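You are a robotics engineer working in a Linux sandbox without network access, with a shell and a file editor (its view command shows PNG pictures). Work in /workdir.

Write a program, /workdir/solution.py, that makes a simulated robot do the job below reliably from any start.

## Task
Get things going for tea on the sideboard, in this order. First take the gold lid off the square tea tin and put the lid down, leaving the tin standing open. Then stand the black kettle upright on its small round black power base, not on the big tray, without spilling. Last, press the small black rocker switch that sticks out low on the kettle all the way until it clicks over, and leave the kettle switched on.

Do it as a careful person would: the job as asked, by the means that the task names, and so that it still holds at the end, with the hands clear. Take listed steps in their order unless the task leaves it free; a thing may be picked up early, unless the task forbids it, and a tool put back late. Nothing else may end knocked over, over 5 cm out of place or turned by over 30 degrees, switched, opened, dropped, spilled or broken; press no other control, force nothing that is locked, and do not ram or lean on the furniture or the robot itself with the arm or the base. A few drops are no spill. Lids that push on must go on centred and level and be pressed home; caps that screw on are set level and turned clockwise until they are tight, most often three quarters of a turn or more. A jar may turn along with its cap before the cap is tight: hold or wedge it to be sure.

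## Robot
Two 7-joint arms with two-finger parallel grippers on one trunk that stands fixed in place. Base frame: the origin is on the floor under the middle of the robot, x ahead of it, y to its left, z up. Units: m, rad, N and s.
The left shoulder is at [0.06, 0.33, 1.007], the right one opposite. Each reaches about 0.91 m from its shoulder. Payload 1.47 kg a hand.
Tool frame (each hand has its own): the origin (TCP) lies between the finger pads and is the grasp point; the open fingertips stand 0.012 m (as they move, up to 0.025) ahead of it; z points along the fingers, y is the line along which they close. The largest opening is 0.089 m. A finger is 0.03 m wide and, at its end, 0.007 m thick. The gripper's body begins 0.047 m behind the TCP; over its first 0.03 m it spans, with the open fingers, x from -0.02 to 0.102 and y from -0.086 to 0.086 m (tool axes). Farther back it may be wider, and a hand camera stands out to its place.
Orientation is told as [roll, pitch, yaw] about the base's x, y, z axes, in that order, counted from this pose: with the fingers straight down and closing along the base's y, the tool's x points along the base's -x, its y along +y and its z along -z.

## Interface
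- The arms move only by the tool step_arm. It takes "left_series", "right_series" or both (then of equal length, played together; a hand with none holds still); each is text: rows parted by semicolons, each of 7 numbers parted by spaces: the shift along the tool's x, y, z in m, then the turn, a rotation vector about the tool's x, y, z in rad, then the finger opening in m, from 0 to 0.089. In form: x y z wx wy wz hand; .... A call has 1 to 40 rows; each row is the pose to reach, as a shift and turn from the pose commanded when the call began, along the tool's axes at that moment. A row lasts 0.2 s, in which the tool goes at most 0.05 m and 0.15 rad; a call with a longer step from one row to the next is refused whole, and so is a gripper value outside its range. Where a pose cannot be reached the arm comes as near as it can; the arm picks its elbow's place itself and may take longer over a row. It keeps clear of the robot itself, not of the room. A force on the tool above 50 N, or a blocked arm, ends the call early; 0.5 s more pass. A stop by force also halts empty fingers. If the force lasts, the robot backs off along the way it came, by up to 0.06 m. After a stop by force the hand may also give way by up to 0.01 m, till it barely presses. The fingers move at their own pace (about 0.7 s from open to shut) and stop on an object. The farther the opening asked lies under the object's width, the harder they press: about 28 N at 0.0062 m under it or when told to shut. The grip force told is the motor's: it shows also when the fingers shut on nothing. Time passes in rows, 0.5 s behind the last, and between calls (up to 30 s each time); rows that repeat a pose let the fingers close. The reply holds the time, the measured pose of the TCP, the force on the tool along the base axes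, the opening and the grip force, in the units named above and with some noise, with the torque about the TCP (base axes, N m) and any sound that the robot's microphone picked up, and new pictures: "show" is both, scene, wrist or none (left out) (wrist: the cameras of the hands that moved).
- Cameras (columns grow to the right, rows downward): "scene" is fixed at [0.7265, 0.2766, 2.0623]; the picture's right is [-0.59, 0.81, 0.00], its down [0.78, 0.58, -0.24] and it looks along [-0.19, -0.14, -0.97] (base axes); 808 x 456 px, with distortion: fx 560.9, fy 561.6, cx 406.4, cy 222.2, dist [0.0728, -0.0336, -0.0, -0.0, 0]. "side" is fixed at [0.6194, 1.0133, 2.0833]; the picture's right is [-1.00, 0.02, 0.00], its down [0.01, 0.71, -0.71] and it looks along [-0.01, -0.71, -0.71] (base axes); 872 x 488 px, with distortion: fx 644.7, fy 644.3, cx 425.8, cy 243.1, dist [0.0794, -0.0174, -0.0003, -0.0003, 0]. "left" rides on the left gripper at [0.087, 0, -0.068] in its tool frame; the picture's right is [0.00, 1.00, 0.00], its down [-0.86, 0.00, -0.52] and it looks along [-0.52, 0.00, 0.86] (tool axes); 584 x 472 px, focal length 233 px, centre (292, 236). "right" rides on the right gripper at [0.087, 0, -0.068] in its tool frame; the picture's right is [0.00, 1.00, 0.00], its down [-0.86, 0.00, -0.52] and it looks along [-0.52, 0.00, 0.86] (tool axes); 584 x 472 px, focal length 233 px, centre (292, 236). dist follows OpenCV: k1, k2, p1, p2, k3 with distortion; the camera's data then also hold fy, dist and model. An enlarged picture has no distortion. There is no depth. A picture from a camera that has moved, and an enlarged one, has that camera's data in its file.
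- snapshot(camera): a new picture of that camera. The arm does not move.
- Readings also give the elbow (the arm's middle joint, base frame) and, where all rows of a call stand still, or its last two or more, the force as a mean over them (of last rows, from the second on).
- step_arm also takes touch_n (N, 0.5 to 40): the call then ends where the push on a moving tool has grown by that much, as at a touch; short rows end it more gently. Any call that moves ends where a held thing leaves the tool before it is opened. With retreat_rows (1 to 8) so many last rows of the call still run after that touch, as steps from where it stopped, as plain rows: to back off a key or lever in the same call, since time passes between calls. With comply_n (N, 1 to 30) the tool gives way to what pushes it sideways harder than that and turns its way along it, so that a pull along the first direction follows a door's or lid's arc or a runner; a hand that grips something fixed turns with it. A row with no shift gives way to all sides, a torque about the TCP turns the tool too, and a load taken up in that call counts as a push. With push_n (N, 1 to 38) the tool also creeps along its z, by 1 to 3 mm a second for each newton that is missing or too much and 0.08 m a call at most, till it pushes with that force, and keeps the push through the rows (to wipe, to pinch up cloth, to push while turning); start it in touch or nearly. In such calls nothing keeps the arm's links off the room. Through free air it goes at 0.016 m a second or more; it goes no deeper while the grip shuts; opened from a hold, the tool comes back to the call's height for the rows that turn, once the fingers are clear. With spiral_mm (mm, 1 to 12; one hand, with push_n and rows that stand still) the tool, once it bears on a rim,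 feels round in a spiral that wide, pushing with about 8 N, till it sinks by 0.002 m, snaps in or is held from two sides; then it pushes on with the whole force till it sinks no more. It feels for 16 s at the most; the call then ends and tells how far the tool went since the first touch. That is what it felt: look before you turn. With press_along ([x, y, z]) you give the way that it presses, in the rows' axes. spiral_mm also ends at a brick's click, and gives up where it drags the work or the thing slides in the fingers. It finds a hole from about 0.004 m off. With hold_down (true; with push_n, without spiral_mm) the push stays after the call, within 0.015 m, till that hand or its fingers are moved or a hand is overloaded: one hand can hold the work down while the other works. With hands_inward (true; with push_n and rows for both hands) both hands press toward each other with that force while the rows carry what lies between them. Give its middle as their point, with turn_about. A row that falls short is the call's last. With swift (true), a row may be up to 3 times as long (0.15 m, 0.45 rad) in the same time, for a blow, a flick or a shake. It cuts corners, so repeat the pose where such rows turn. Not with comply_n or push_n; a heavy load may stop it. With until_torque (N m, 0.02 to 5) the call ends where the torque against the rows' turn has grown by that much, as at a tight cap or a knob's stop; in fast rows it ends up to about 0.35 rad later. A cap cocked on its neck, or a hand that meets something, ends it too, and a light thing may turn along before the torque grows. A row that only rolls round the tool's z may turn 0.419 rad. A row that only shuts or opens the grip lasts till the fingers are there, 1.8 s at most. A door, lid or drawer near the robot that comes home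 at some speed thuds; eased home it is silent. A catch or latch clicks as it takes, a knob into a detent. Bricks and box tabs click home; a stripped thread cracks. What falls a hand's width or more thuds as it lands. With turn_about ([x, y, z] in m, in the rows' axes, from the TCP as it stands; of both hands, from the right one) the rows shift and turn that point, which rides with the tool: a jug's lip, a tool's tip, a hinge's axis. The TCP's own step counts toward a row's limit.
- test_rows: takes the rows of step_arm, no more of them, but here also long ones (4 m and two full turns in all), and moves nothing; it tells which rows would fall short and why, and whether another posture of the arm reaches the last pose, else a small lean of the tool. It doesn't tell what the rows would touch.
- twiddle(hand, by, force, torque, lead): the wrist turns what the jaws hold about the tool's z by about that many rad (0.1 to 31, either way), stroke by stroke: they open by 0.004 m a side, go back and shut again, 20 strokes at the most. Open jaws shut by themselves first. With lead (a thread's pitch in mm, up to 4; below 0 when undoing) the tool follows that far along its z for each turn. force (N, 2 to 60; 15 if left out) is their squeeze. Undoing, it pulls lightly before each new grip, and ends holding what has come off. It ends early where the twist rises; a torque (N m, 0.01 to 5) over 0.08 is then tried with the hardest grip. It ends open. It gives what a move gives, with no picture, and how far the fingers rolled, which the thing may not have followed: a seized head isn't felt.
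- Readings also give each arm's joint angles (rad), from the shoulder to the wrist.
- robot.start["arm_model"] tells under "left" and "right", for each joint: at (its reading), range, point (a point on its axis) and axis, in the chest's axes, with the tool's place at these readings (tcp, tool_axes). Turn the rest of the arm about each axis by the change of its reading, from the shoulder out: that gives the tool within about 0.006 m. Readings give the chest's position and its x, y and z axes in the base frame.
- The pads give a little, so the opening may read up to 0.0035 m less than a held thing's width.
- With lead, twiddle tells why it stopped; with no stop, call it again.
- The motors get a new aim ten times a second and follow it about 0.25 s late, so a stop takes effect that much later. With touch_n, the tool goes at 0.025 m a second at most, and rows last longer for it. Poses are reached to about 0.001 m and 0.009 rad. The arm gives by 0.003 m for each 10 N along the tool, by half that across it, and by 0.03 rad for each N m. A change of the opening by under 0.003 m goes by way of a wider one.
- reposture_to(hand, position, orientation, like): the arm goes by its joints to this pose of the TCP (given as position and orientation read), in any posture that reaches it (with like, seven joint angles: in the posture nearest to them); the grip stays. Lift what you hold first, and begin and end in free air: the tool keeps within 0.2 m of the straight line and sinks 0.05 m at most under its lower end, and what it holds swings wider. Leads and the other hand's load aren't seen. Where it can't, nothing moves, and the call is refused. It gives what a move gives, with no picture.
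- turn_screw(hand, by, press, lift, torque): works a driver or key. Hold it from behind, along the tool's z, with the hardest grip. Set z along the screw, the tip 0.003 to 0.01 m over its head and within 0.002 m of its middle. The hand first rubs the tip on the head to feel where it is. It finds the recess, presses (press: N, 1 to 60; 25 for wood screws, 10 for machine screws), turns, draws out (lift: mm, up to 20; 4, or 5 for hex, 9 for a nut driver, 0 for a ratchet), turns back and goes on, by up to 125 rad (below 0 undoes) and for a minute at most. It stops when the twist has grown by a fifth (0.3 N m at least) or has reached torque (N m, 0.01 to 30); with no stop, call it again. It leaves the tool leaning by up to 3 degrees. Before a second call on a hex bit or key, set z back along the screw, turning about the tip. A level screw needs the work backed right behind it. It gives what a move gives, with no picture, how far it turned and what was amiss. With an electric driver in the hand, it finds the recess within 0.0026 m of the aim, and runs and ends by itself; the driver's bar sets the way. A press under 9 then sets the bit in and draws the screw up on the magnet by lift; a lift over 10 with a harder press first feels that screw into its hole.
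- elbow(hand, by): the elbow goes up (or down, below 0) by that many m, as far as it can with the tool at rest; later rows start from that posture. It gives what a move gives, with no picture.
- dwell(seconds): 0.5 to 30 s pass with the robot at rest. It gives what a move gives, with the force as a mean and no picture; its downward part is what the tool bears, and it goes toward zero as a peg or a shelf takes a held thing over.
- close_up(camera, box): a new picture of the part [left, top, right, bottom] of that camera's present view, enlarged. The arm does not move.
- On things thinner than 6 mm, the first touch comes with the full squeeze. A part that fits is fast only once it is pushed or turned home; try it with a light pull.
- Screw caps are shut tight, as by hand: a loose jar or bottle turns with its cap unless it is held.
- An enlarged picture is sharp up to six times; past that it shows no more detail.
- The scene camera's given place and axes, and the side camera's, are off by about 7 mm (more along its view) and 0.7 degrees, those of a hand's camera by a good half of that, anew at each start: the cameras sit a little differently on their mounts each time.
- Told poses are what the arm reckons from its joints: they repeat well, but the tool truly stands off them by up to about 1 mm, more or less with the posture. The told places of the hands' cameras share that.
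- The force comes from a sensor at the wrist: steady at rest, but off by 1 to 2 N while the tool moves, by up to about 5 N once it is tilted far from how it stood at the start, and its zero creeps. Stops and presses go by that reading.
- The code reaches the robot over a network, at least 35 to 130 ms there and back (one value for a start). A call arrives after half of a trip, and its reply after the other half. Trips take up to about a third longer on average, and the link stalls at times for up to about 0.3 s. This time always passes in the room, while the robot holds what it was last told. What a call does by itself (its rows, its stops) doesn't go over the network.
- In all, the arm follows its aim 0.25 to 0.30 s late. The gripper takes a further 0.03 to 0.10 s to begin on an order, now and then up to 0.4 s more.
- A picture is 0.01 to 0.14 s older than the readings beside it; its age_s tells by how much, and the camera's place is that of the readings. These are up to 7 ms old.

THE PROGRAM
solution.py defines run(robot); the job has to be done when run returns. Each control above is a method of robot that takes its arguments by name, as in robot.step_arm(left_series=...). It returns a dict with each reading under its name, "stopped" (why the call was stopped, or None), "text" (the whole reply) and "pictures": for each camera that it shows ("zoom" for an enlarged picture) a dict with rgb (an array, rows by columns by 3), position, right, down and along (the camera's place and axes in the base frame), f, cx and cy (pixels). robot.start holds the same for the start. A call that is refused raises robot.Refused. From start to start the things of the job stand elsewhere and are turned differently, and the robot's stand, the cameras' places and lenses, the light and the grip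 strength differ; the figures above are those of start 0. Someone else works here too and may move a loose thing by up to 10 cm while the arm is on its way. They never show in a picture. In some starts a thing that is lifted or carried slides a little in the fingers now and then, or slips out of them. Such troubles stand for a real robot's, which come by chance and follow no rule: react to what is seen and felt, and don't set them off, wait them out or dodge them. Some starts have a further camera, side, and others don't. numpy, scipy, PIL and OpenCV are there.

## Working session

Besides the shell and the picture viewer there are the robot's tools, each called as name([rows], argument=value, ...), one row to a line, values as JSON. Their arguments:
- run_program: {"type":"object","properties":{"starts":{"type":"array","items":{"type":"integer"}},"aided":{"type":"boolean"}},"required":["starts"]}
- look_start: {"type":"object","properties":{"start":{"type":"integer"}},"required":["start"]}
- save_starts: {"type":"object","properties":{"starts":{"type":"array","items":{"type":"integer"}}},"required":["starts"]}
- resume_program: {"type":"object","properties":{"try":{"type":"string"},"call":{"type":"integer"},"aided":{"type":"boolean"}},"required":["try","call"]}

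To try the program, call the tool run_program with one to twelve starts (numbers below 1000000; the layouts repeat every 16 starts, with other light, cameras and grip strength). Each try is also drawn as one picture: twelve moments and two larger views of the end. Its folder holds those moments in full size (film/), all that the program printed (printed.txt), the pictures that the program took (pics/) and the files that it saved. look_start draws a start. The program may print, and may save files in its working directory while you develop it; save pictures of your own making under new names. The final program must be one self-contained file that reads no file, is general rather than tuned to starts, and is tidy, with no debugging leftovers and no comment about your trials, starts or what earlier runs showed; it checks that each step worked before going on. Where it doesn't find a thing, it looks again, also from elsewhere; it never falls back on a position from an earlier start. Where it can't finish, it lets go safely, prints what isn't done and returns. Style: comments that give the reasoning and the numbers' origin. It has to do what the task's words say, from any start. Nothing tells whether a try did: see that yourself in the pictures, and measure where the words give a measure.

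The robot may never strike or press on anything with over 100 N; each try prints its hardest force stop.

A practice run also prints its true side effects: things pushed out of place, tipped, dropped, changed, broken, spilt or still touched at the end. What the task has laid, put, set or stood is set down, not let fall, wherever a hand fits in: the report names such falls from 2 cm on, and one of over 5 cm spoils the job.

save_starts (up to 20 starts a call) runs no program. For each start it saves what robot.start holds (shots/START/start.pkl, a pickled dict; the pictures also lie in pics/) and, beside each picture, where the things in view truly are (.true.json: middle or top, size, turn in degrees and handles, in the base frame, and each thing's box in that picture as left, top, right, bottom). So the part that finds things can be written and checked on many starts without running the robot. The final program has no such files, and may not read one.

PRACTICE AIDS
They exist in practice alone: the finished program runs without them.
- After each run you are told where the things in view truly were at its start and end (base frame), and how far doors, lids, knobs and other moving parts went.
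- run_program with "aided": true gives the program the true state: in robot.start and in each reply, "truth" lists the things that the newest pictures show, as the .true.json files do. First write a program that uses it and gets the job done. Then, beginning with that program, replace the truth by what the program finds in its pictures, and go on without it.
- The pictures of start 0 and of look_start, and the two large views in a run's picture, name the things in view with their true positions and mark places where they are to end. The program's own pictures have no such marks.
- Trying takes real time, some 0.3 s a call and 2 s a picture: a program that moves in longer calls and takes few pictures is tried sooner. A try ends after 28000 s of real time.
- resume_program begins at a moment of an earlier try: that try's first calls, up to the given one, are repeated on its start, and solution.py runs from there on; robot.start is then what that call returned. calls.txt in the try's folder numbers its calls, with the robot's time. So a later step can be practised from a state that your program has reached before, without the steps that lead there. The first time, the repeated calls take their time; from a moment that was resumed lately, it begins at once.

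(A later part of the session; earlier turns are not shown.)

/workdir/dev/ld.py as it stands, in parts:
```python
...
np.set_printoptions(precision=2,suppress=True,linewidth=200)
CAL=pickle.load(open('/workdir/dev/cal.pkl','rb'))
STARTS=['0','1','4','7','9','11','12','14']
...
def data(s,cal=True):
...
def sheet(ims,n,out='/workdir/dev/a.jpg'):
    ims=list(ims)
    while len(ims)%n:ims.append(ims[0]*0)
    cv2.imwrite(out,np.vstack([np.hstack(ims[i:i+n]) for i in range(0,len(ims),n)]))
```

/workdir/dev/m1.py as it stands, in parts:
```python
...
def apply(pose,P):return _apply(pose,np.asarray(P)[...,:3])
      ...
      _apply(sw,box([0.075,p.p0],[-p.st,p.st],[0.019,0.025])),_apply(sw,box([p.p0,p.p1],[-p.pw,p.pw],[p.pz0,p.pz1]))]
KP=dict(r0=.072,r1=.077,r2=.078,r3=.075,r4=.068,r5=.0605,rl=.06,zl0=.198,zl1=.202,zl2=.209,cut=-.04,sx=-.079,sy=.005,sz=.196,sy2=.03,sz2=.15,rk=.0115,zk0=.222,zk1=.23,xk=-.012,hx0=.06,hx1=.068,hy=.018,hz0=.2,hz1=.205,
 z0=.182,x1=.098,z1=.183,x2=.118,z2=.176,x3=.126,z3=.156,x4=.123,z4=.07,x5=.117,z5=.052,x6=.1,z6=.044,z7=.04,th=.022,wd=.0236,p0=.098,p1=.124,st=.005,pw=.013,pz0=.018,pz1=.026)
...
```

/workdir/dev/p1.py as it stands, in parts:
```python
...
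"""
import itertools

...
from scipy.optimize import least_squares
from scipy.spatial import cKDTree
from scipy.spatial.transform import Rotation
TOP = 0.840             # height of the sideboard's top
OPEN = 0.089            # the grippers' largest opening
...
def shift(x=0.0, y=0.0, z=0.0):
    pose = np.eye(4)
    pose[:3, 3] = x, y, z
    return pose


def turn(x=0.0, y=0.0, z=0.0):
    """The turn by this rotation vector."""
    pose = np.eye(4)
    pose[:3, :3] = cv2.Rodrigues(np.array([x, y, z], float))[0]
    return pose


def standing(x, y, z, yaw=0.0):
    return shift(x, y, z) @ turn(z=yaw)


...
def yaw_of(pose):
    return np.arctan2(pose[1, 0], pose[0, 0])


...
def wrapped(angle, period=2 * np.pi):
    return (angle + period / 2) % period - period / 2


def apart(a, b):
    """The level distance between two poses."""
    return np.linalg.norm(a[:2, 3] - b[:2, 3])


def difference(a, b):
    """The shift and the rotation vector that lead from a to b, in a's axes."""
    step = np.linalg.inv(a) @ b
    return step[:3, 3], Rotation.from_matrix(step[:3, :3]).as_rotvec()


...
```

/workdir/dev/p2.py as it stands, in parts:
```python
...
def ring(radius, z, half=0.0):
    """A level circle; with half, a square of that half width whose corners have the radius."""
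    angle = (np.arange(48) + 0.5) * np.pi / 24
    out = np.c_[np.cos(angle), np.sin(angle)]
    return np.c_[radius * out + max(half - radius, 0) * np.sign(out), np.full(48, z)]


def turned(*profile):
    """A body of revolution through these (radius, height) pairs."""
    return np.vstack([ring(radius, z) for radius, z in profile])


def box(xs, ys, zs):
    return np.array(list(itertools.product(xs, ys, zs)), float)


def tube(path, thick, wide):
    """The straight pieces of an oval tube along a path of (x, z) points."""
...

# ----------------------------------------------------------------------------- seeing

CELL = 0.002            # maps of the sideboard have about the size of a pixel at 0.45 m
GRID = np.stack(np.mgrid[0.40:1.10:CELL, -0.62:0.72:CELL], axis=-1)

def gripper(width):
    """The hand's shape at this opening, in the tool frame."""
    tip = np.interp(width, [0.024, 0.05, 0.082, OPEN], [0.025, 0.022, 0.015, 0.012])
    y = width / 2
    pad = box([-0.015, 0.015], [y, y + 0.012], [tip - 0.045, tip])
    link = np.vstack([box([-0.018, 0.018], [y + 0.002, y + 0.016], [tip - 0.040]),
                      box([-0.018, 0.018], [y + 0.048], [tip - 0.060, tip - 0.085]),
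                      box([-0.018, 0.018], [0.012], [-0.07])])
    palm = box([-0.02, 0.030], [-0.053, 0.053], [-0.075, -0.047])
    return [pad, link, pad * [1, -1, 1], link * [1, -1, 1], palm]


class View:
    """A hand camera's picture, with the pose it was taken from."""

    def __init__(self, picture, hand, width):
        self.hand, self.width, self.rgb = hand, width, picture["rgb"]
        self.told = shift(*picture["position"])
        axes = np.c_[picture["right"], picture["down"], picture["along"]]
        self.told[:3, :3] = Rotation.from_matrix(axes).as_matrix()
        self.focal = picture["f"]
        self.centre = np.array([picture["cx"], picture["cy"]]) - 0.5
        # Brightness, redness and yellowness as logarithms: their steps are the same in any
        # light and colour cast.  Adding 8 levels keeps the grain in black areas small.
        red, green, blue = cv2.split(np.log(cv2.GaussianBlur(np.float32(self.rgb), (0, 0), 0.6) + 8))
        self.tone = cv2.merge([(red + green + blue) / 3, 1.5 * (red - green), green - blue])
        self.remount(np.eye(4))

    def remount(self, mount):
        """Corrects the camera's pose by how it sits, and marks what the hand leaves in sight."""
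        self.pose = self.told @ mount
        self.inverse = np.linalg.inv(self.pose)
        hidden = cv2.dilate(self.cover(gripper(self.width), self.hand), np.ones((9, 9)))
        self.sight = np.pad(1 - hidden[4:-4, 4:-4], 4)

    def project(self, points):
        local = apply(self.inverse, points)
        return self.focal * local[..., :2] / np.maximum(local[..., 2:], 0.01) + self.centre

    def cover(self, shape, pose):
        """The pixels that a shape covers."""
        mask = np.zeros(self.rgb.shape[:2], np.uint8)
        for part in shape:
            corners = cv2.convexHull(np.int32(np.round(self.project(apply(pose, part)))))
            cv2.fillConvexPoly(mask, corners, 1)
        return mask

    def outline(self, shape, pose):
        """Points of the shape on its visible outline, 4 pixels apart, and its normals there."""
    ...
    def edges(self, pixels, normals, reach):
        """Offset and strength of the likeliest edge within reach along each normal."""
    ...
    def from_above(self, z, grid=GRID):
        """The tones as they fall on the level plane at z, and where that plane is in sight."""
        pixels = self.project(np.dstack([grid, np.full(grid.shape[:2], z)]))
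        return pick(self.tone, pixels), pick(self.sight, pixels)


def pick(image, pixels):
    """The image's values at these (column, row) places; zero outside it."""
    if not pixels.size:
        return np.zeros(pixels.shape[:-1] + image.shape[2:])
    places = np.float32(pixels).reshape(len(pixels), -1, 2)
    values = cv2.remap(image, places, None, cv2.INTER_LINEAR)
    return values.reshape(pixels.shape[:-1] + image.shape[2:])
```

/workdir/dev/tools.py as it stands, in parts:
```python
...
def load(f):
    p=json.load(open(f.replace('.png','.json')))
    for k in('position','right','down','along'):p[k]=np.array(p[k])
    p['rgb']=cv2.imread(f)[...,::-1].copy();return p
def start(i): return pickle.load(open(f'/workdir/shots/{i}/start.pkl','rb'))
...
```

View /workdir/dev/a.jpg

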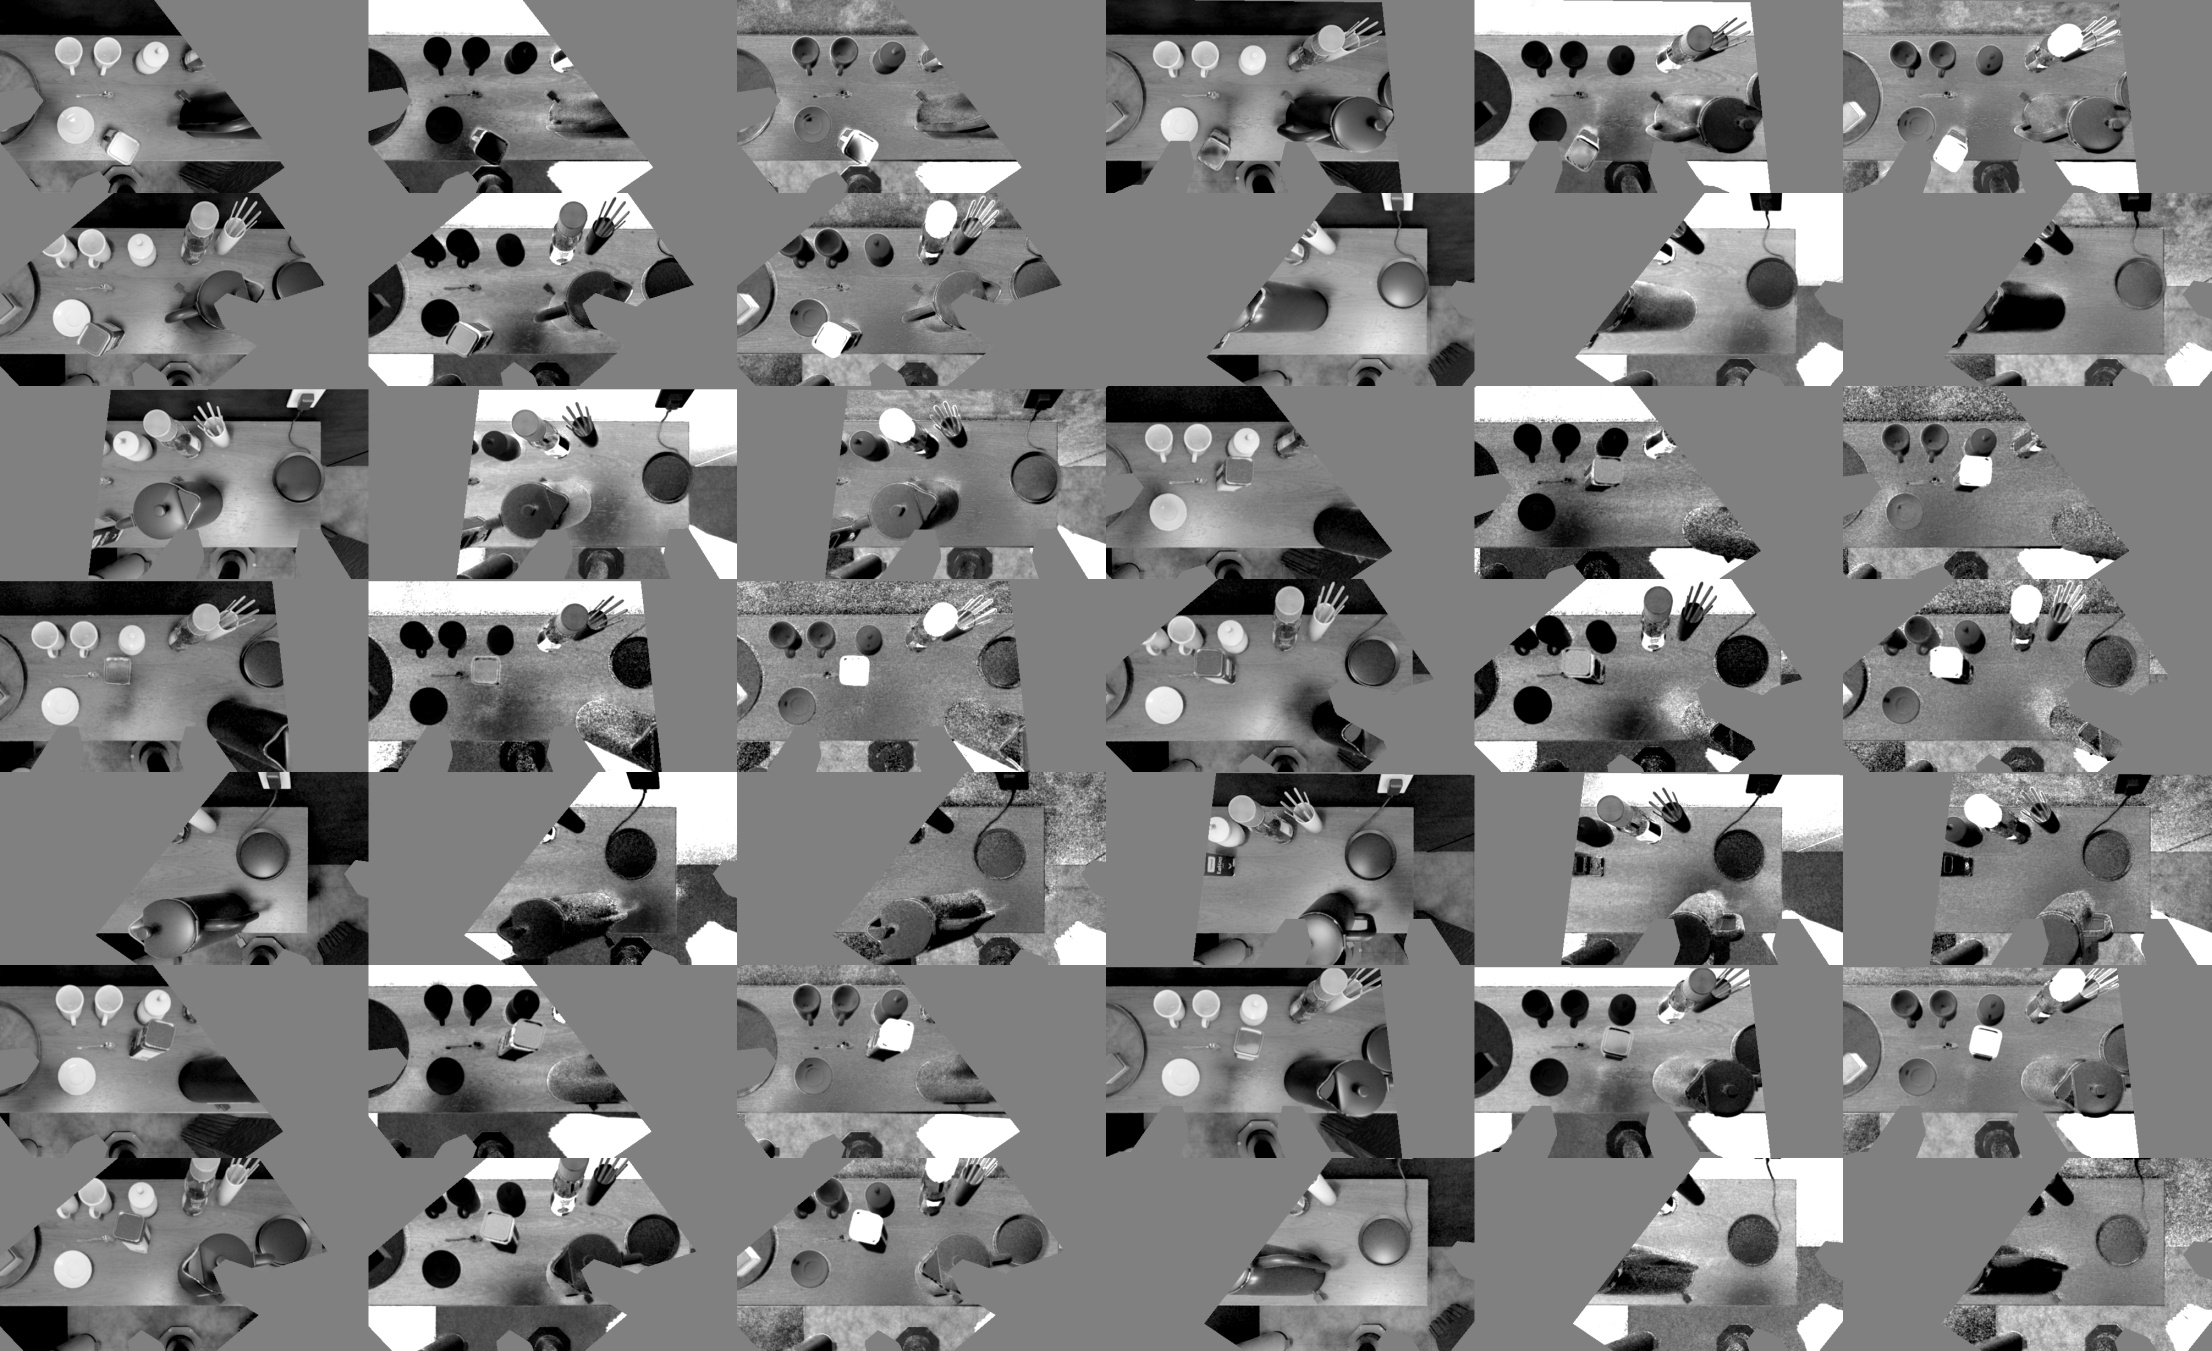

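```bash
cd /workdir; sed -i 's/hy=.018,hz0/hy=.014,hz0/; s/hx0=.06,hx1=.068/hx0=.058,hx1=.064/; s/r3=.075,r4=.068,r5=.0605,rl=.06/r3=.0734,r4=.0674,r5=.06,rl=.0587/; s/TP=dict.*/TP=dict(c=.011,h=.036,cl=.013,z0=.098,hl=.0378,z1=.113,hl2=.0365)/' dev/m1.py
python3 - <<'EOF'
s=open('/workdir/dev/p2.py').read()
a=s.index('def gripper(width):');b=s.index('class View:')
s=s[:a]+s[b:]
shapes='''def gripper(width):
    """The hand at this opening, in the tool frame: pads, fingers, then links and palm."""
    tip = np.interp(width, [0.024, 0.05, 0.082, OPEN], [0.023, 0.0205, 0.013, 0.0102])
    y = width / 2
    pad = box([-0.0136, 0.0136], [y, y + 0.001], [tip - 0.04, tip])
    finger = np.vstack([box([-0.016, 0.016], [y + 0.001, y + 0.007], [tip]),
                        box([-0.016, 0.016], [y + 0.001, y + 0.0086], [tip - 0.04])])
    link = np.vstack([box([-0.018, 0.018], [y, y + 0.016], [tip - 0.038]),
                      box([-0.018, 0.018], [y + 0.046], [tip - 0.065, tip - 0.085]),
                      box([-0.018, 0.018], [0.012], [-0.07])])
    palm = box([-0.02, 0.026], [-0.053, 0.053], [-0.075, -0.047])
    return [part * [1, side, 1] for part in (pad, finger, link) for side in (1, -1)] + [palm]


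LID_SEAT = 0.098        # height of the lid's lower edge when it is on the tin
LID = [np.vstack([ring(0.013, 0, 0.0378), ring(0.013, 0.016, 0.0378)])]
OPEN_TIN = [np.vstack([ring(0.011, 0, 0.036), ring(0.011, 0.112, 0.036)])]
SHUT_TIN = OPEN_TIN + [LID[0] + [0, 0, LID_SEAT]]

BASE_FLOOR = 0.016      # height of the recess that the kettle stands in
BASE = [turned((0.089, 0), (0.089, 0.023))]

# The kettle's x axis points to its handle; the switch sticks out 60 degrees clockwise of it.
SWITCH = turn(z=-np.pi / 3)
KETTLE = [
    turned((0.075, 0), (0.0785, 0.006), (0.0735, 0.07), (0.0675, 0.13), (0.06, 0.196)),
    np.maximum(turned((0.0587, 0.201), (0.03, 0.209)), [-0.042, -1, 0]),            # its lid
    turned((0.0105, 0.222), (0.0105, 0.229)) - [0.012, 0, 0],                       # knob
    box([0.058, 0.064], [-0.014, 0.014], [0.199, 0.204]),                           # hinge
    np.vstack([box([-0.079], [-0.004, 0.004], [0.196]),                             # spout
               box([-0.05], [-0.03, 0.03], [0.196]), [-0.064, 0, 0.15]]),
    apply(SWITCH, box([0.075, 0.098], [-0.004, 0.004], [0.020, 0.025])),            # stalk
    apply(SWITCH, box([0.098, 0.125], [-0.012, 0.012], [0.020, 0.025])),            # paddle
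    *tube([(0.06, 0.179), (0.099, 0.182), (0.116, 0.173), (0.122, 0.157), (0.126, 0.069),
           (0.118, 0.052), (0.101, 0.043), (0.074, 0.037)], 0.021, 0.022)]          # handle


# ----------------------------------------------------------------------------- seeing
'''
s=s.replace('# ----------------------------------------------------------------------------- seeing\n',shapes)
open('/workdir/dev/p2.py','w').write(s)
EOF
cat > dev/p2b.py <<'EOF'


# How far a fit may stray from its first guess: along x, y, z, then about them.
ON_THE_LEVEL = np.array([0.02, 0.02, 1e-6, 1e-6, 1e-6, 0.3])
FREELY = np.array([0.02, 0.02, 0.02, 0.1, 0.1, 0.3])
UNTURNED = np.array([0.005, 0.005, 0.005, 1e-6, 1e-6, 1e-6])


def fit(views, shape, pose, freedom=ON_THE_LEVEL, reaches=(10, 6, 4, 3, 2, 2)):
    """Moves the shape until its outline lies on the pictures' edges (robust Gauss-Newton)."""
    tiny = 1e-5
    nudges = [shift(*way[:3]) @ turn(*way[3:]) for way in tiny * np.eye(6)]
    strayed = np.zeros(6)
    for reach in reaches:
        matrix, pull = np.diag(freedom ** -2), -strayed / freedom ** 2
        for view in views:
            points, normals = view.outline(shape, pose)
            pixels = view.project(apply(pose, points))
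            offset, strength = view.edges(pixels, normals, reach)
            slope = np.array([((view.project(apply(pose @ nudge, points)) - pixels)
                               * normals).sum(1) for nudge in nudges]) / tiny
            weight = np.minimum(strength / EDGE, 1) ** 2 / (1 + (3 * offset / reach) ** 2)
            matrix += (slope * weight) @ slope.T
            pull += (slope * weight) @ offset
        step = np.linalg.solve(matrix, pull)
        strayed += step
        pose = pose @ shift(*step[:3]) @ turn(*step[3:])
    return pose


def agreement(views, shape, pose, slack=1.5):
    """The share of the outline that lies on clear edges; a scrap of outline counts for less."""
    hits, count = 0, 5
    for view in views:
        points, normals = view.outline(shape, pose)
        offset, strength = view.edges(view.project(apply(pose, points)), normals, 4)
        hits += np.sum(np.minimum(strength / EDGE, 1) ** 2 * (abs(offset) < slack))
        count += len(points)
    return hits / count


def rims(views, shape, foot, yaws):
    """The four likeliest poses of the top rim of the shape's first part.

    Laid on the plane at the rim's height, all pictures show it at the same place and in
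    its true size.  Edges are compared by their doubled direction, which has no sign.
    """
    rim = shape[0][-48:]
    field, looks = 0, 0.5
    for view in views:
        tone, sight = view.from_above(foot + rim[0, 2])
        sight = cv2.erode(sight, np.ones((5, 5)))
        slope = cv2.Sobel(tone, -1, 0, 1) / 4 + 1j * cv2.Sobel(tone, -1, 1, 0) / 4
        doubled = (slope ** 2).sum(2)
        field, looks = field + sight * doubled / (abs(doubled) + EDGE ** 2), looks + sight
    field = field / np.sqrt(looks)
    scores = []
    for yaw in yaws:
        stencil = np.zeros((101, 101), np.float32)
        corners = apply(turn(z=yaw), rim)[:, 1::-1] / CELL + 50
        cv2.fillConvexPoly(stencil, np.int32(np.round(corners)), 1)
        down, across = np.gradient(cv2.GaussianBlur(stencil, (0, 0), 1.5))
        stencil = (down + 1j * across) ** 2
        scores.append(cv2.filter2D(field.real, -1, stencil.real)
                      + cv2.filter2D(field.imag, -1, stencil.imag))
    best = np.max(scores, axis=0)
    peaks = np.argwhere(best == ndimage.maximum_filter(best, 21))
    peaks = sorted(map(tuple, peaks), key=lambda cell: -best[cell])[:4]
    return [standing(*GRID[cell], foot, yaws[np.argmax([score[cell] for score in scores])])
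            for cell in peaks]


def search(views, shape, foot=TOP):
    """The pose, anywhere on the sideboard, in which the shape agrees best with the views."""
    square = shape is not KETTLE and shape is not BASE
    guesses = rims(views, shape, foot, np.radians(range(0, 90, 10)) if square else [0])
    if shape is KETTLE:
        guesses = [max((guess @ turn(z=yaw) for yaw in np.radians(range(0, 360, 8))),
                       key=lambda pose: agreement(views, shape, pose, slack=4))
                   for guess in guesses[:2]]
    return max((fit(views, shape, guess) for guess in guesses),
               key=lambda pose: agreement(views, shape, pose))


def wood(view, grid=GRID):
    """Where the view shows bare wood: the cells near the top's commonest tone."""
    tone, sight = view.from_above(TOP, grid)
    tone = cv2.blur(tone, (3, 3))
    middle = (sight > 0) & (abs(grid - [0.72, 0.05]) < [0.14, 0.42]).all(2)
    alike = (abs(tone - np.median(tone[middle], axis=0)) < [0.55, 0.13, 0.08]).all(2)
    return ndimage.binary_opening(alike & (sight > 0), np.ones((5, 5)))


def measure_mount(views):
    """How one hand's camera truly sits, from its views with the fingers wide open.

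    The told mount is off by more than the 3.5 mm that the fingers have beside the lid.
    The fingers' outline gives the shift.  The turn about the TCP, which leaves them where
    they are, is the one that lays the wood grain of all views on top of each other.
    """
    mean = copy.copy(views[0])
    mean.tone = np.mean([view.tone for view in views], axis=0)
    hand = gripper(mean.width)
    mean.sight = 1 - mean.cover(hand[4:], mean.hand)
    seen = fit([mean], hand[:4], mean.hand, UNTURNED, (20, 20, 12, 8, 5, 3, 2, 2))
    tcp = np.linalg.inv(mean.told) @ mean.hand

    def mount(spin):
        return tcp @ turn(*spin) @ np.linalg.inv(seen) @ mean.told

    grid = cv2.resize(GRID, None, fx=2, fy=2)
    floor = np.dstack([grid, np.full(grid.shape[:2], TOP)])
    grain = {}
    for view in views:
        view.remount(mount(np.zeros(3)))
        light = view.from_above(TOP, grid)[0][..., 0]
        grain[view] = (cv2.GaussianBlur(light, (0, 0), 1) - cv2.GaussianBlur(light, (0, 0), 5),
                       ndimage.minimum_filter(wood(view, grid), 45, mode="constant"))
    pairs = []
    for one, other in itertools.combinations(views, 2):
        both = grain[one][1] & grain[other][1]
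        places = []
        for i, j in 16 * np.argwhere(both[32:-32:16, 32:-32:16]) + 32:
            match = cv2.matchTemplate(grain[other][0][i - 26:i + 27, j - 26:j + 27],
                                      grain[one][0][i - 18:i + 19, j - 18:j + 19],
                                      cv2.TM_CCOEFF_NORMED)
            _, peak, _, (column, row) = cv2.minMaxLoc(match)
            if peak > 0.4:
                places.append([floor[i, j], floor[i + row - 8, j + column - 8]])
        pairs.append((one, other, np.reshape(places, (-1, 2, 3))))

    def relaid(view, places, spin):
        camera = view.told @ mount(spin)
        rays = apply(view.inverse, places) @ camera[:3, :3].T
        return camera[:3, 3] + rays * (TOP - camera[2, 3]) / rays[:, 2:]

    def misfit(spin):
        gaps = [relaid(one, places[:, 0], spin) - relaid(other, places[:, 1], spin)
                for one, other, places in pairs]
        return np.r_[np.vstack(gaps).ravel() * 1000, spin / 0.005]

    return mount(least_squares(misfit, np.zeros(3), loss="cauchy", x_scale=0.001).x)
EOF
sed -i 's/^import itertools/import copy\nimport itertools/' dev/p1.py
sed -i 's/^CELL = 0.002 /EDGE = 0.2              # the step in tone, over two pixels, of a clear edge\nCELL = 0.002 /' dev/p2.py
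cat > dev/t.py <<'EOF'
exec(open('/workdir/dev/ld.py').read())
OUT={}
for s in STARTS:
    V,T=data(s,False)
    for side in('left','right'):
        t0=time.time();M=measure_mount([v for v in V if v.side==side and v.name=='survey'])
        for v in V:
            if v.side==side:v.remount(M)
        OUT[s,side]=x=np.concatenate(difference(np.eye(4),M));print(s,side,x*1000,(x-CAL[s,side])*1000,'%.1f'%(time.time()-t0))
    W=[v for v in V if v.name=='survey']
    for n,S in(('tin',SHUT_TIN),('kettle',KETTLE),('base',BASE)):
        t0=time.time();p=search(W,S);print('   ',n,(p-T[n])[:2,3]*1000,'%.1f'%np.degrees(wrapped(yaw_of(p)-yaw_of(T[n]),np.pi/2 if n=='tin' else 2*np.pi)),'%.2f'%agreement(W,S,p),np.array([agreement([v],S,p) for v in V]),'%.1f'%(time.time()-t0))
pickle.dump(OUT,open('/workdir/dev/cal2.pkl','wb'))
EOF
python3 dev/t.py
```

```text
0 left [ 1.54 -2.08 -3.87 -7.26 -0.13  2.08] [-0.9  -0.98  0.22 -2.49  1.66 -0.23] 1.7
0 right [-0.39  0.62 -1.77 11.43  9.83 -2.46] [ 0.23  0.29  1.8   1.93  0.04 -1.39] 1.3
    tin [-0.56 -1.49] 1.2 0.73 [0.68 0.74 0.77 0.78 0.6  0.65 0.52 0.   0.7  0.69] 0.8
    kettle [ 0.23 -0.93] -0.2 0.82 [0.87 0.68 0.67 0.82 0.85 0.86 0.8  0.82 0.82 0.85] 2.4
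    base [ 0.61 -1.04] 151.8 0.83 [0.4  0.   0.61 0.71 0.   0.   0.9  0.89 0.85 0.9 ] 0.5
1 left [ 0.85  0.01  1.95  3.55  0.87 -6.48] [-0.39  0.36  0.52  0.22  1.03 -0.84] 1.5
1 right [-3.56  2.2   2.51 -2.76  8.4   2.53] [ 0.68  0.81 -0.64  0.8   0.17 -4.18] 1.2
    tin [ 0.74 -1.46] 1.3 0.70 [0.74 0.67 0.78 0.51 0.74 0.57 0.52 0.   0.5  0.75] 0.7
    kettle [ 0.32 -1.57] -0.3 0.80 [0.66 0.71 0.77 0.79 0.88 0.59 0.79 0.91 0.83 0.77] 2.3
    base [ 0.71 -2.08] 89.4 0.86 [0.45 0.   0.65 0.87 0.   0.   0.89 0.71 0.94 0.9 ] 0.5
4 left [ 0.05 -3.75 -1.79 -1.14 -4.23 -1.27] [-0.08 -0.16  0.4  -0.23  0.18 -0.44] 1.7
4 right [-1.46 -0.35  7.58 -5.77  2.45  1.53] [ 0.11 -0.72  0.67 -1.21 -0.83  0.86] 1.4
    tin [-0.17 -0.44] -0.8 0.67 [0.65 0.73 0.78 0.84 0.55 0.53 0.62 0.11 0.58 0.55 0.83] 0.7
    kettle [-0.72 -0.81] -0.1 0.72 [0.71 0.49 0.56 0.66 0.64 0.67 0.78 0.85 0.79 0.78 0.79] 2.3
    base [-1.08 -0.29] 101.0 0.87 [0.23 0.   0.76 0.87 0.   0.   0.91 0.74 0.89 0.93 0.83] 0.5
7 left [  0.84  -0.71 -10.58   0.92  -5.93   6.7 ] [ 2.7   0.73 -1.25  2.17 -5.41 -1.3 ] 1.6
7 right [ 3.89 -1.37 -1.74 -4.35  0.96 -3.15] [-0.01  0.09 -0.84 -0.52  0.42  0.22] 1.5
    tin [1.16 2.8 ] -0.2 0.84 [0.76 0.92 0.93 0.7  0.72 0.67 0.4  0.5  0.55 0.  ] 0.7
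    kettle [0.61 1.24] -0.4 0.82 [0.72 0.77 0.7  0.8  0.59 0.   0.78 0.89 0.92 0.83] 2.4
    base [-0.51  1.28] 108.5 0.80 [0.36 0.   0.12 0.36 0.   0.   0.91 0.81 0.88 0.92] 0.5
9 left [-1.41  0.38 -5.02  6.13 -2.16 -0.81] [-0.23  0.69  1.39  1.76  0.47  0.16] 1.4
9 right [-2.01 -0.17  1.13  1.56  7.36  1.44] [-0.18  0.98  1.24  2.53  0.56 -0.25] 1.4
    tin [ 0.9  -0.65] 0.6 0.70 [0.81 0.75 0.9  0.7  0.84 0.75 0.23 0.15 0.51 0.48] 0.6
    kettle [0.92 0.6 ] 0.4 0.84 [0.81 0.84 0.76 0.87 0.76 0.93 0.79 0.88 0.71 0.85] 1.8
    base [3.17 0.12] 166.6 0.89 [0.5  0.   0.83 0.92 0.   0.   0.9  0.87 0.84 0.89] 0.4
11 left [ 1.64 -1.42  2.64 -6.21 -0.62 -4.66] [-1.26 -0.12  0.01 -0.25  2.41  0.5 ] 1.5
11 right [-1.34  1.92  2.27 -5.05  3.05  6.75] [-0.63 -0.81  0.1  -2.18  1.45  0.3 ] 1.5
    tin [ 0.29 -0.91] 0.1 0.73 [0.87 0.85 0.91 0.84 0.88 0.61 0.36 0.24 0.51 0.01] 0.6
    kettle [ 0.69 -1.68] 0.5 0.88 [0.85 0.85 0.81 0.87 0.86 0.46 0.84 0.85 0.91 0.86] 2.5
    base [-0.24 -0.94] -115.9 0.88 [0.39 0.   0.62 0.9  0.   0.   0.85 0.93 0.9  0.91] 0.5
12 left [ 3.34  0.9  -2.09 -6.63  1.09  1.28] [-0.11 -0.16 -0.51 -0.69 -0.09  1.37] 1.7
12 right [-3.1  -0.61  2.39  3.23 -0.31  0.32] [ 0.71  0.49 -0.71  0.78 -1.86  0.47] 1.4
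    tin [-0.67 -1.06] 1.1 0.78 [0.8  0.86 0.8  0.86 0.84 0.79 0.59 0.46 0.57 0.58] 0.9
    kettle [-0.    0.14] -0.3 0.83 [0.65 0.81 0.88 0.83 0.89 0.82 0.7  0.9  0.83 0.85] 2.9
    base [0.94 0.01] 21.5 0.88 [0.36 0.   0.6  0.92 0.12 0.   0.91 0.92 0.93 0.89] 0.6
14 left [-1.86 -7.    2.69  3.48  1.98  0.06] [ 0.85 -1.57 -1.   -3.35 -1.65 -1.9 ] 1.6
14 right [ 1.68 -3.47  1.34  1.01 -4.78  7.06] [-0.1   1.6  -0.42  2.07 -0.52  1.41] 1.5
    tin [0.01 1.78] 0.7 0.73 [0.68 0.79 0.75 0.56 0.77 0.68 0.6  0.   0.71 0.67 0.  ] 0.8
    kettle [0.64 0.57] -0.3 0.91 [0.84 0.84 0.87 0.83 0.87 0.38 0.85 0.91 0.9  0.88 0.6 ] 2.9
    base [0.06 0.28] -3.3 0.91 [0.79 0.   0.9  0.88 0.   0.   0.88 0.82 0.92 0.86 0.8 ] 0.5
```

```bash
cd /workdir; sed -i 's#dev/cal.pkl#dev/cal2.pkl#' dev/ld.py; cat > dev/t.py <<'EOF'
exec(open('/workdir/dev/ld.py').read())
rng=np.random.default_rng(0)
for s in STARTS:
    V,T=data(s)
    W=[v for v in V if v.name=='survey']
    for n,S,U in(('tin',SHUT_TIN,W[:4]),('kettle',KETTLE,W[4:]),('base',BASE,W[4:])):
        G=[fit(U,S,g) for g in rims(U,S,TOP,np.radians(range(0,90,10)) if n=='tin' else [0])]
        one=[]
        for v in U[1:]+([V[4]] if n=='tin' else []):
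            p=search([v],S);one.append('%.0f:%.2f'%(apart(p,T[n])*1000,agreement([v],S,p)))
        v=V[4] if n=='tin' else U[2];bad=[]
        for k in range(30):
            a=rng.uniform(0,7);d=rng.uniform(0.01,0.1);p=fit([v],S,T[n]@standing(d*np.cos(a),d*np.sin(a),0,rng.normal()*.2))
            if apart(p,T[n])>0.004:bad.append((round(agreement([v],S,p),2),round(apart(p,T[n])*1000)))
        print(s,n,['%.0f:%.2f'%(apart(p,T[n])*1000,agreement(U,S,p)) for p in G],one,len(bad),[(float(a),b) for a,b in sorted(bad)[-2:]])
EOF
python3 dev/t.py
```

```text
0 tin ['2:0.76', '287:0.46', '80:0.27', '219:0.43'] ['2:0.76', '1:0.80', '2:0.78', '1:0.86'] 30 [(0.36000001430511475, 95), (0.4399999976158142, 12)]
0 kettle ['1:0.44', '122:0.18', '179:0.21', '214:0.26'] ['330:0.32', '2:0.84', '0:0.86'] 27 [(0.28999999165534973, 15), (0.28999999165534973, 56)]
0 base ['1:0.93', '326:0.36', '317:0.31', '306:0.30'] ['1:0.91', '1:0.90', '1:0.90'] 29 [(0.41999998688697815, 10), (0.46000000834465027, 14)]
1 tin ['1:0.69', '328:0.38', '265:0.21', '194:0.25'] ['2:0.71', '1:0.82', '4:0.64', '1:0.84'] 30 [(0.3700000047683716, 12), (0.46000000834465027, 17)]
1 kettle ['2:0.47', '118:0.16', '123:0.21', '117:0.21'] ['163:0.20', '2:0.82', '1:0.78'] 30 [(0.3499999940395355, 22), (0.3700000047683716, 25)]
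1 base ['2:0.90', '494:0.26', '176:0.24', '342:0.34'] ['2:0.81', '2:0.92', '2:0.90'] 29 [(0.4300000071525574, 14), (0.4399999976158142, 10)]
4 tin ['0:0.75', '307:0.36', '78:0.37', '305:0.23'] ['2:0.69', '1:0.73', '0:0.84', '2:0.70'] 30 [(0.41999998688697815, 21), (0.4699999988079071, 4)]
4 kettle ['1:0.51', '114:0.21', '175:0.19', '174:0.20'] ['360:0.19', '1:0.85', '1:0.84'] 30 [(0.33000001311302185, 10), (0.4300000071525574, 5)]
4 base ['1:0.92', '315:0.19', '343:0.33', '549:0.24'] ['1:0.75', '2:0.87', '1:0.92'] 30 [(0.46000000834465027, 10), (0.5899999737739563, 5)]
7 tin ['3:0.87', '453:0.45', '272:0.23', '302:0.24'] ['2:0.88', '4:0.91', '5:0.88', '2:0.81'] 30 [(0.4699999988079071, 5), (0.5400000214576721, 11)]
7 kettle ['1:0.50', '124:0.16', '160:0.19', '398:0.16'] ['346:0.24', '1:0.74', '0:0.85'] 26 [(0.28999999165534973, 70), (0.30000001192092896, 83)]
7 base ['1:0.92', '364:0.32', '168:0.30', '178:0.18'] ['1:0.93', '2:0.88', '1:0.93'] 30 [(0.47999998927116394, 9), (0.49000000953674316, 9)]
9 tin ['1:0.84', '373:0.47', '267:0.27', '213:0.26'] ['1:0.77', '2:0.91', '1:0.74', '1:0.92'] 30 [(0.4300000071525574, 14), (0.5799999833106995, 20)]
9 kettle ['2:0.40', '115:0.18', '189:0.14', '234:0.16'] ['394:0.30', '1:0.69', '2:0.78'] 29 [(0.30000001192092896, 89), (0.3199999928474426, 13)]
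9 base ['4:0.93', '489:0.23', '382:0.35', '288:0.18'] ['3:0.87', '4:0.91', '4:0.89'] 29 [(0.5899999737739563, 12), (0.6000000238418579, 12)]
11 tin ['2:0.89', '396:0.43', '77:0.32', '446:0.35'] ['4:0.86', '1:0.88', '0:0.83', '1:0.87'] 30 [(0.41999998688697815, 10), (0.4699999988079071, 9)]
11 kettle ['1:0.51', '281:0.12', '192:0.18', '226:0.20'] ['401:0.30', '1:0.93', '1:0.67'] 30 [(0.3199999928474426, 17), (0.36000001430511475, 7)]
11 base ['1:0.94', '370:0.33', '241:0.21', '492:0.25'] ['1:0.94', '1:0.92', '1:0.92'] 30 [(0.38999998569488525, 15), (0.4099999964237213, 13)]
12 tin ['2:0.85', '397:0.43', '296:0.22', '352:0.20'] ['2:0.80', '3:0.88', '1:0.83', '3:0.85'] 30 [(0.4699999988079071, 17), (0.49000000953674316, 14)]
12 kettle ['1:0.85', '184:0.25', '120:0.15', '248:0.16'] ['344:0.24', '1:0.85', '1:0.87'] 29 [(0.3400000035762787, 18), (0.3499999940395355, 16)]
12 base ['1:0.95', '282:0.20', '224:0.28', '623:0.31'] ['1:0.90', '2:0.94', '1:0.92'] 29 [(0.4399999976158142, 14), (0.44999998807907104, 13)]
14 tin ['2:0.75', '281:0.45', '77:0.28', '81:0.30'] ['2:0.78', '0:0.85', '4:0.71', '1:0.87'] 30 [(0.47999998927116394, 11), (0.5199999809265137, 8)]
14 kettle ['1:0.46', '116:0.22', '119:0.18', '279:0.26'] ['1:0.88', '1:0.91', '1:0.89'] 29 [(0.3400000035762787, 21), (0.3799999952316284, 104)]
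14 base ['0:0.91', '493:0.32', '102:0.27', '258:0.38'] ['1:0.91', '0:0.90', '0:0.84'] 30 [(0.5299999713897705, 7), (0.550000011920929, 10)]
```

```bash
cd /workdir; grep -l "other arm" runs/*/printed.txt; grep -h -B7 -m1 "other arm" runs/*/printed.txt | cut -c1-420 | head -24; python3 - <<'EOF'
import pickle,numpy as np
np.set_printoptions(precision=3,suppress=True,linewidth=200)
s=pickle.load(open('/workdir/shots/0/start.pkl','rb'))
print(np.array(s['arm_model']['right']['range']).T);print(np.array(s['arm_model']['right']['point']).T, s['arm_model']['right']['tcp'])
EOF
grep repost runs/011_start0/printed.txt
```

```text
runs/005_start11/printed.txt
 left t 35.0 p [0.577  0.2008 0.9763] err [ 0.  -0.2 -0.7] rot [-0. -0. -0.] F [ 0.3 -0.1 -0.2] M [0.02 0.05 0.  ] w 0.0815 27.2 None {}
    T tea tin [0.577, 0.201, 0.896] -82.0 0 [0.84, 0.953] None None
    T lid [0.577, 0.201, 0.968] -82.0 0 [0.959, 0.977] None None
 left t 35.9 p [0.5765 0.2009 0.9965] err [-0.5 -0.1 -0.5] rot [-0. -0. -0.] F [ 0.  -0.4 -0.2] M [ 0.06  0.   -0.01] w 0.0815 27.8 None {}
 right t 36.9 p [0.5648 0.1993 0.9047] err [-0.3 -0.  -0.3] rot [0.    0.006 0.004] F [ 0.2 -0.1 -0.1] M [-0.03 -0.07  0.2 ] w 0.0887 0.2 None {}
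 right t 38.1 p [0.476  0.1865 0.905 ] err [ 0.  -0.3  0. ] rot [0.    0.006 0.004] F [ 0.7 -0.5  0.1] M [-0.01 -0.03  0.26] w 0.0887 0.1 None {}
 right t 39.3 p [0.417  0.1779 1.0047] err [ 0.4 -0.6 -0.3] rot [-0.001  0.008  0.006] F [ 0.8 -0.2 -0.1] M [-0.02 -0.07  0.22] w 0.0887 0.1 None {}
 left t 40.7 p [0.6593 0.2453 0.9963] err [-27.7 -15.7  -0.7] rot [ 0.    -0.002  0.035] F [ 0.1 -0.1  0. ] M [0.03 0.01 0.01] w 0.0815 28.2 None {'left hand out of reach, approached as far as the arm can': 'row 4 (row 4: the arm would meet the other arm; short by 0.031 m and 0.035 rad)'}
[[-3.054 -2.025 -3.054 -0.052 -3.054 -1.658 -3.054]
 [ 3.054  2.059  3.054  3.159  3.054  3.107  3.054]]
[[ 0.06   0.06   0.002  0.039  0.294  0.294  0.349]
 [-0.33  -0.33  -0.477 -0.449 -0.229 -0.229 -0.176]
 [ 0.     0.     0.247  0.272  0.37   0.37   0.273]] [0.3498, -0.1761, 0.1231]
```

```bash
cd /workdir; cat >> dev/p2b.py <<'EOF'


# ------------------------------------------------------------------- room for moving

def filled(shape, spacing=0.012):
    """Points all through a shape, for telling how near two things come."""
    clouds = []
    for part in shape:
        lattice = box(*[np.linspace(low, high, int((high - low) / spacing) + 2)
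                        for low, high in zip(part.min(0), part.max(0))])
        faces = ConvexHull(part).equations
        clouds += [part, lattice[(lattice @ faces[:, :3].T + faces[:, 3] < 0.001).all(1)]]
    return np.vstack(clouds)


def hand_cloud(width):
    """The gripper with its body, its camera and the wrist, in the tool frame."""
    return np.vstack([
        filled(gripper(width)),
        filled([box([-0.057, 0.038], [-0.053, 0.053], [-0.125, -0.083]),
                box([0.03, 0.11], [-0.015, 0.015], [-0.10, -0.067]),
                turned((0.045, -0.125), (0.045, -0.30))], 0.02)])


def gap(obstacles, cloud, poses):
    """The least distance, up to 0.04, from the cloud at any of these poses to the obstacles."""
    return min(0.04, *(obstacles.query(apply(pose, cloud), distance_upper_bound=0.04)[0].min()
                       for pose in poses))


class Thing:
    """A thing of the job, and where it was last seen."""

    def __init__(self, name, shape):
        self.name, self.shape, self.cloud, self.pose = name, shape, filled(shape), None


class Sideboard:
    """The extent of the top, and the room that the things outside the job take up on it."""

    def __init__(self, views, things):
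        # From in front of the sideboard, its doors would pass for the top.
        views = [view for view in views if view.pose[0, 3] > 0.58]
        woods = [wood(view) for view in views]
        patches, _ = ndimage.label(np.any(woods, axis=0))
        bare = patches == np.bincount(patches[patches > 0]).argmax()
        top = np.zeros(bare.shape, np.uint8)
        cv2.fillConvexPoly(top, cv2.convexHull(np.argwhere(bare)[:, ::-1]), 1)
        self.inland = ndimage.distance_transform_edt(top) * CELL

        # Whatever stands here ends below any line of sight to bare wood, and below 0.17 m,
        # the height of the coffee jar.  Slivers under 8 mm are grain or the top's own edge.
        taken = ndimage.binary_opening((top > 0) & ~np.any(woods, axis=0), np.ones((4, 4)))
        feet = GRID[::4, ::4][taken[::4, ::4]]
        known = cKDTree(np.vstack([apply(thing.pose, thing.cloud)[:, :2] for thing in things]))
        feet = feet[known.query(feet)[0] > 0.02]
        back = GRID[bare][:, 0].max()
        clouds = [filled([box([back, back + 0.01], [-0.6, 0.7], [TOP, TOP + 0.5])], 0.02)]
        for height in np.arange(0.0, 0.175, 0.01):
            for view, seen in zip(views, woods):
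                eye = view.pose[:3, 3]
                beyond = eye[:2] + (feet - eye[:2]) * (eye[2] - TOP) / (eye[2] - TOP - height)
                feet = feet[self.lookup(np.uint8(seen), beyond) == 0]
            clouds.append(np.c_[feet, np.full(len(feet), TOP + height)])
        self.clutter = np.vstack(clouds)

    @staticmethod
    def lookup(chart, places):
        return pick(chart, ((places - GRID[0, 0]) / CELL)[:, ::-1])

    def margin(self, pose):
        """How far inside the top's edges this pose lies."""
        return self.lookup(self.inland, pose[None, :2, 3])[0]
EOF
sed -i 's/^from scipy.spatial import cKDTree/from scipy.spatial import ConvexHull, cKDTree/' dev/p1.py
cat > dev/t.py <<'EOF'
exec(open('/workdir/dev/ld.py').read())
ims=[]
for s in STARTS:
    V,T=data(s);W=[v for v in V if v.name=='survey']
    th=[Thing(n,S) for n,S in(('tin',SHUT_TIN),('kettle',KETTLE),('base',BASE))]
    for t in th:t.pose=T[t.name]
    t0=time.time();B=Sideboard(W,th);print(time.time()-t0,len(B.clutter),[len(t.cloud) for t in th],len(hand_cloud(.05)))
    im=np.dstack([np.uint8(B.inland>0)*60]*3)
    for t in th:
        for p in apply(t.pose,t.cloud):cv2.circle(im,tuple(np.int32((p[:2]-GRID[0,0])/CELL)[::-1]),1,(255,255,255),-1)
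    for p in B.clutter:cv2.circle(im,tuple(np.int32((p[:2]-GRID[0,0])/CELL)[::-1]),2,tuple(map(int,cv2.applyColorMap(np.uint8([[min(255,(p[2]-TOP)/.17*255)]]),cv2.COLORMAP_JET)[0,0])),-1)
    ims.append(im[::-1,::-1])
sheet(ims,3)
EOF
python3 dev/t.py
```

```text
0.38037919998168945 23318 [867, 3246, 636] 1130
0.505751371383667 17797 [867, 3246, 636] 1130
0.39508652687072754 22908 [867, 3246, 636] 1130
0.3614816665649414 22396 [867, 3246, 636] 1130
0.40648937225341797 21766 [867, 3246, 636] 1130
0.2679424285888672 20837 [867, 3246, 636] 1130
0.24230647087097168 24527 [867, 3246, 636] 1130
0.30478787422180176 20349 [867, 3246, 636] 1130
```

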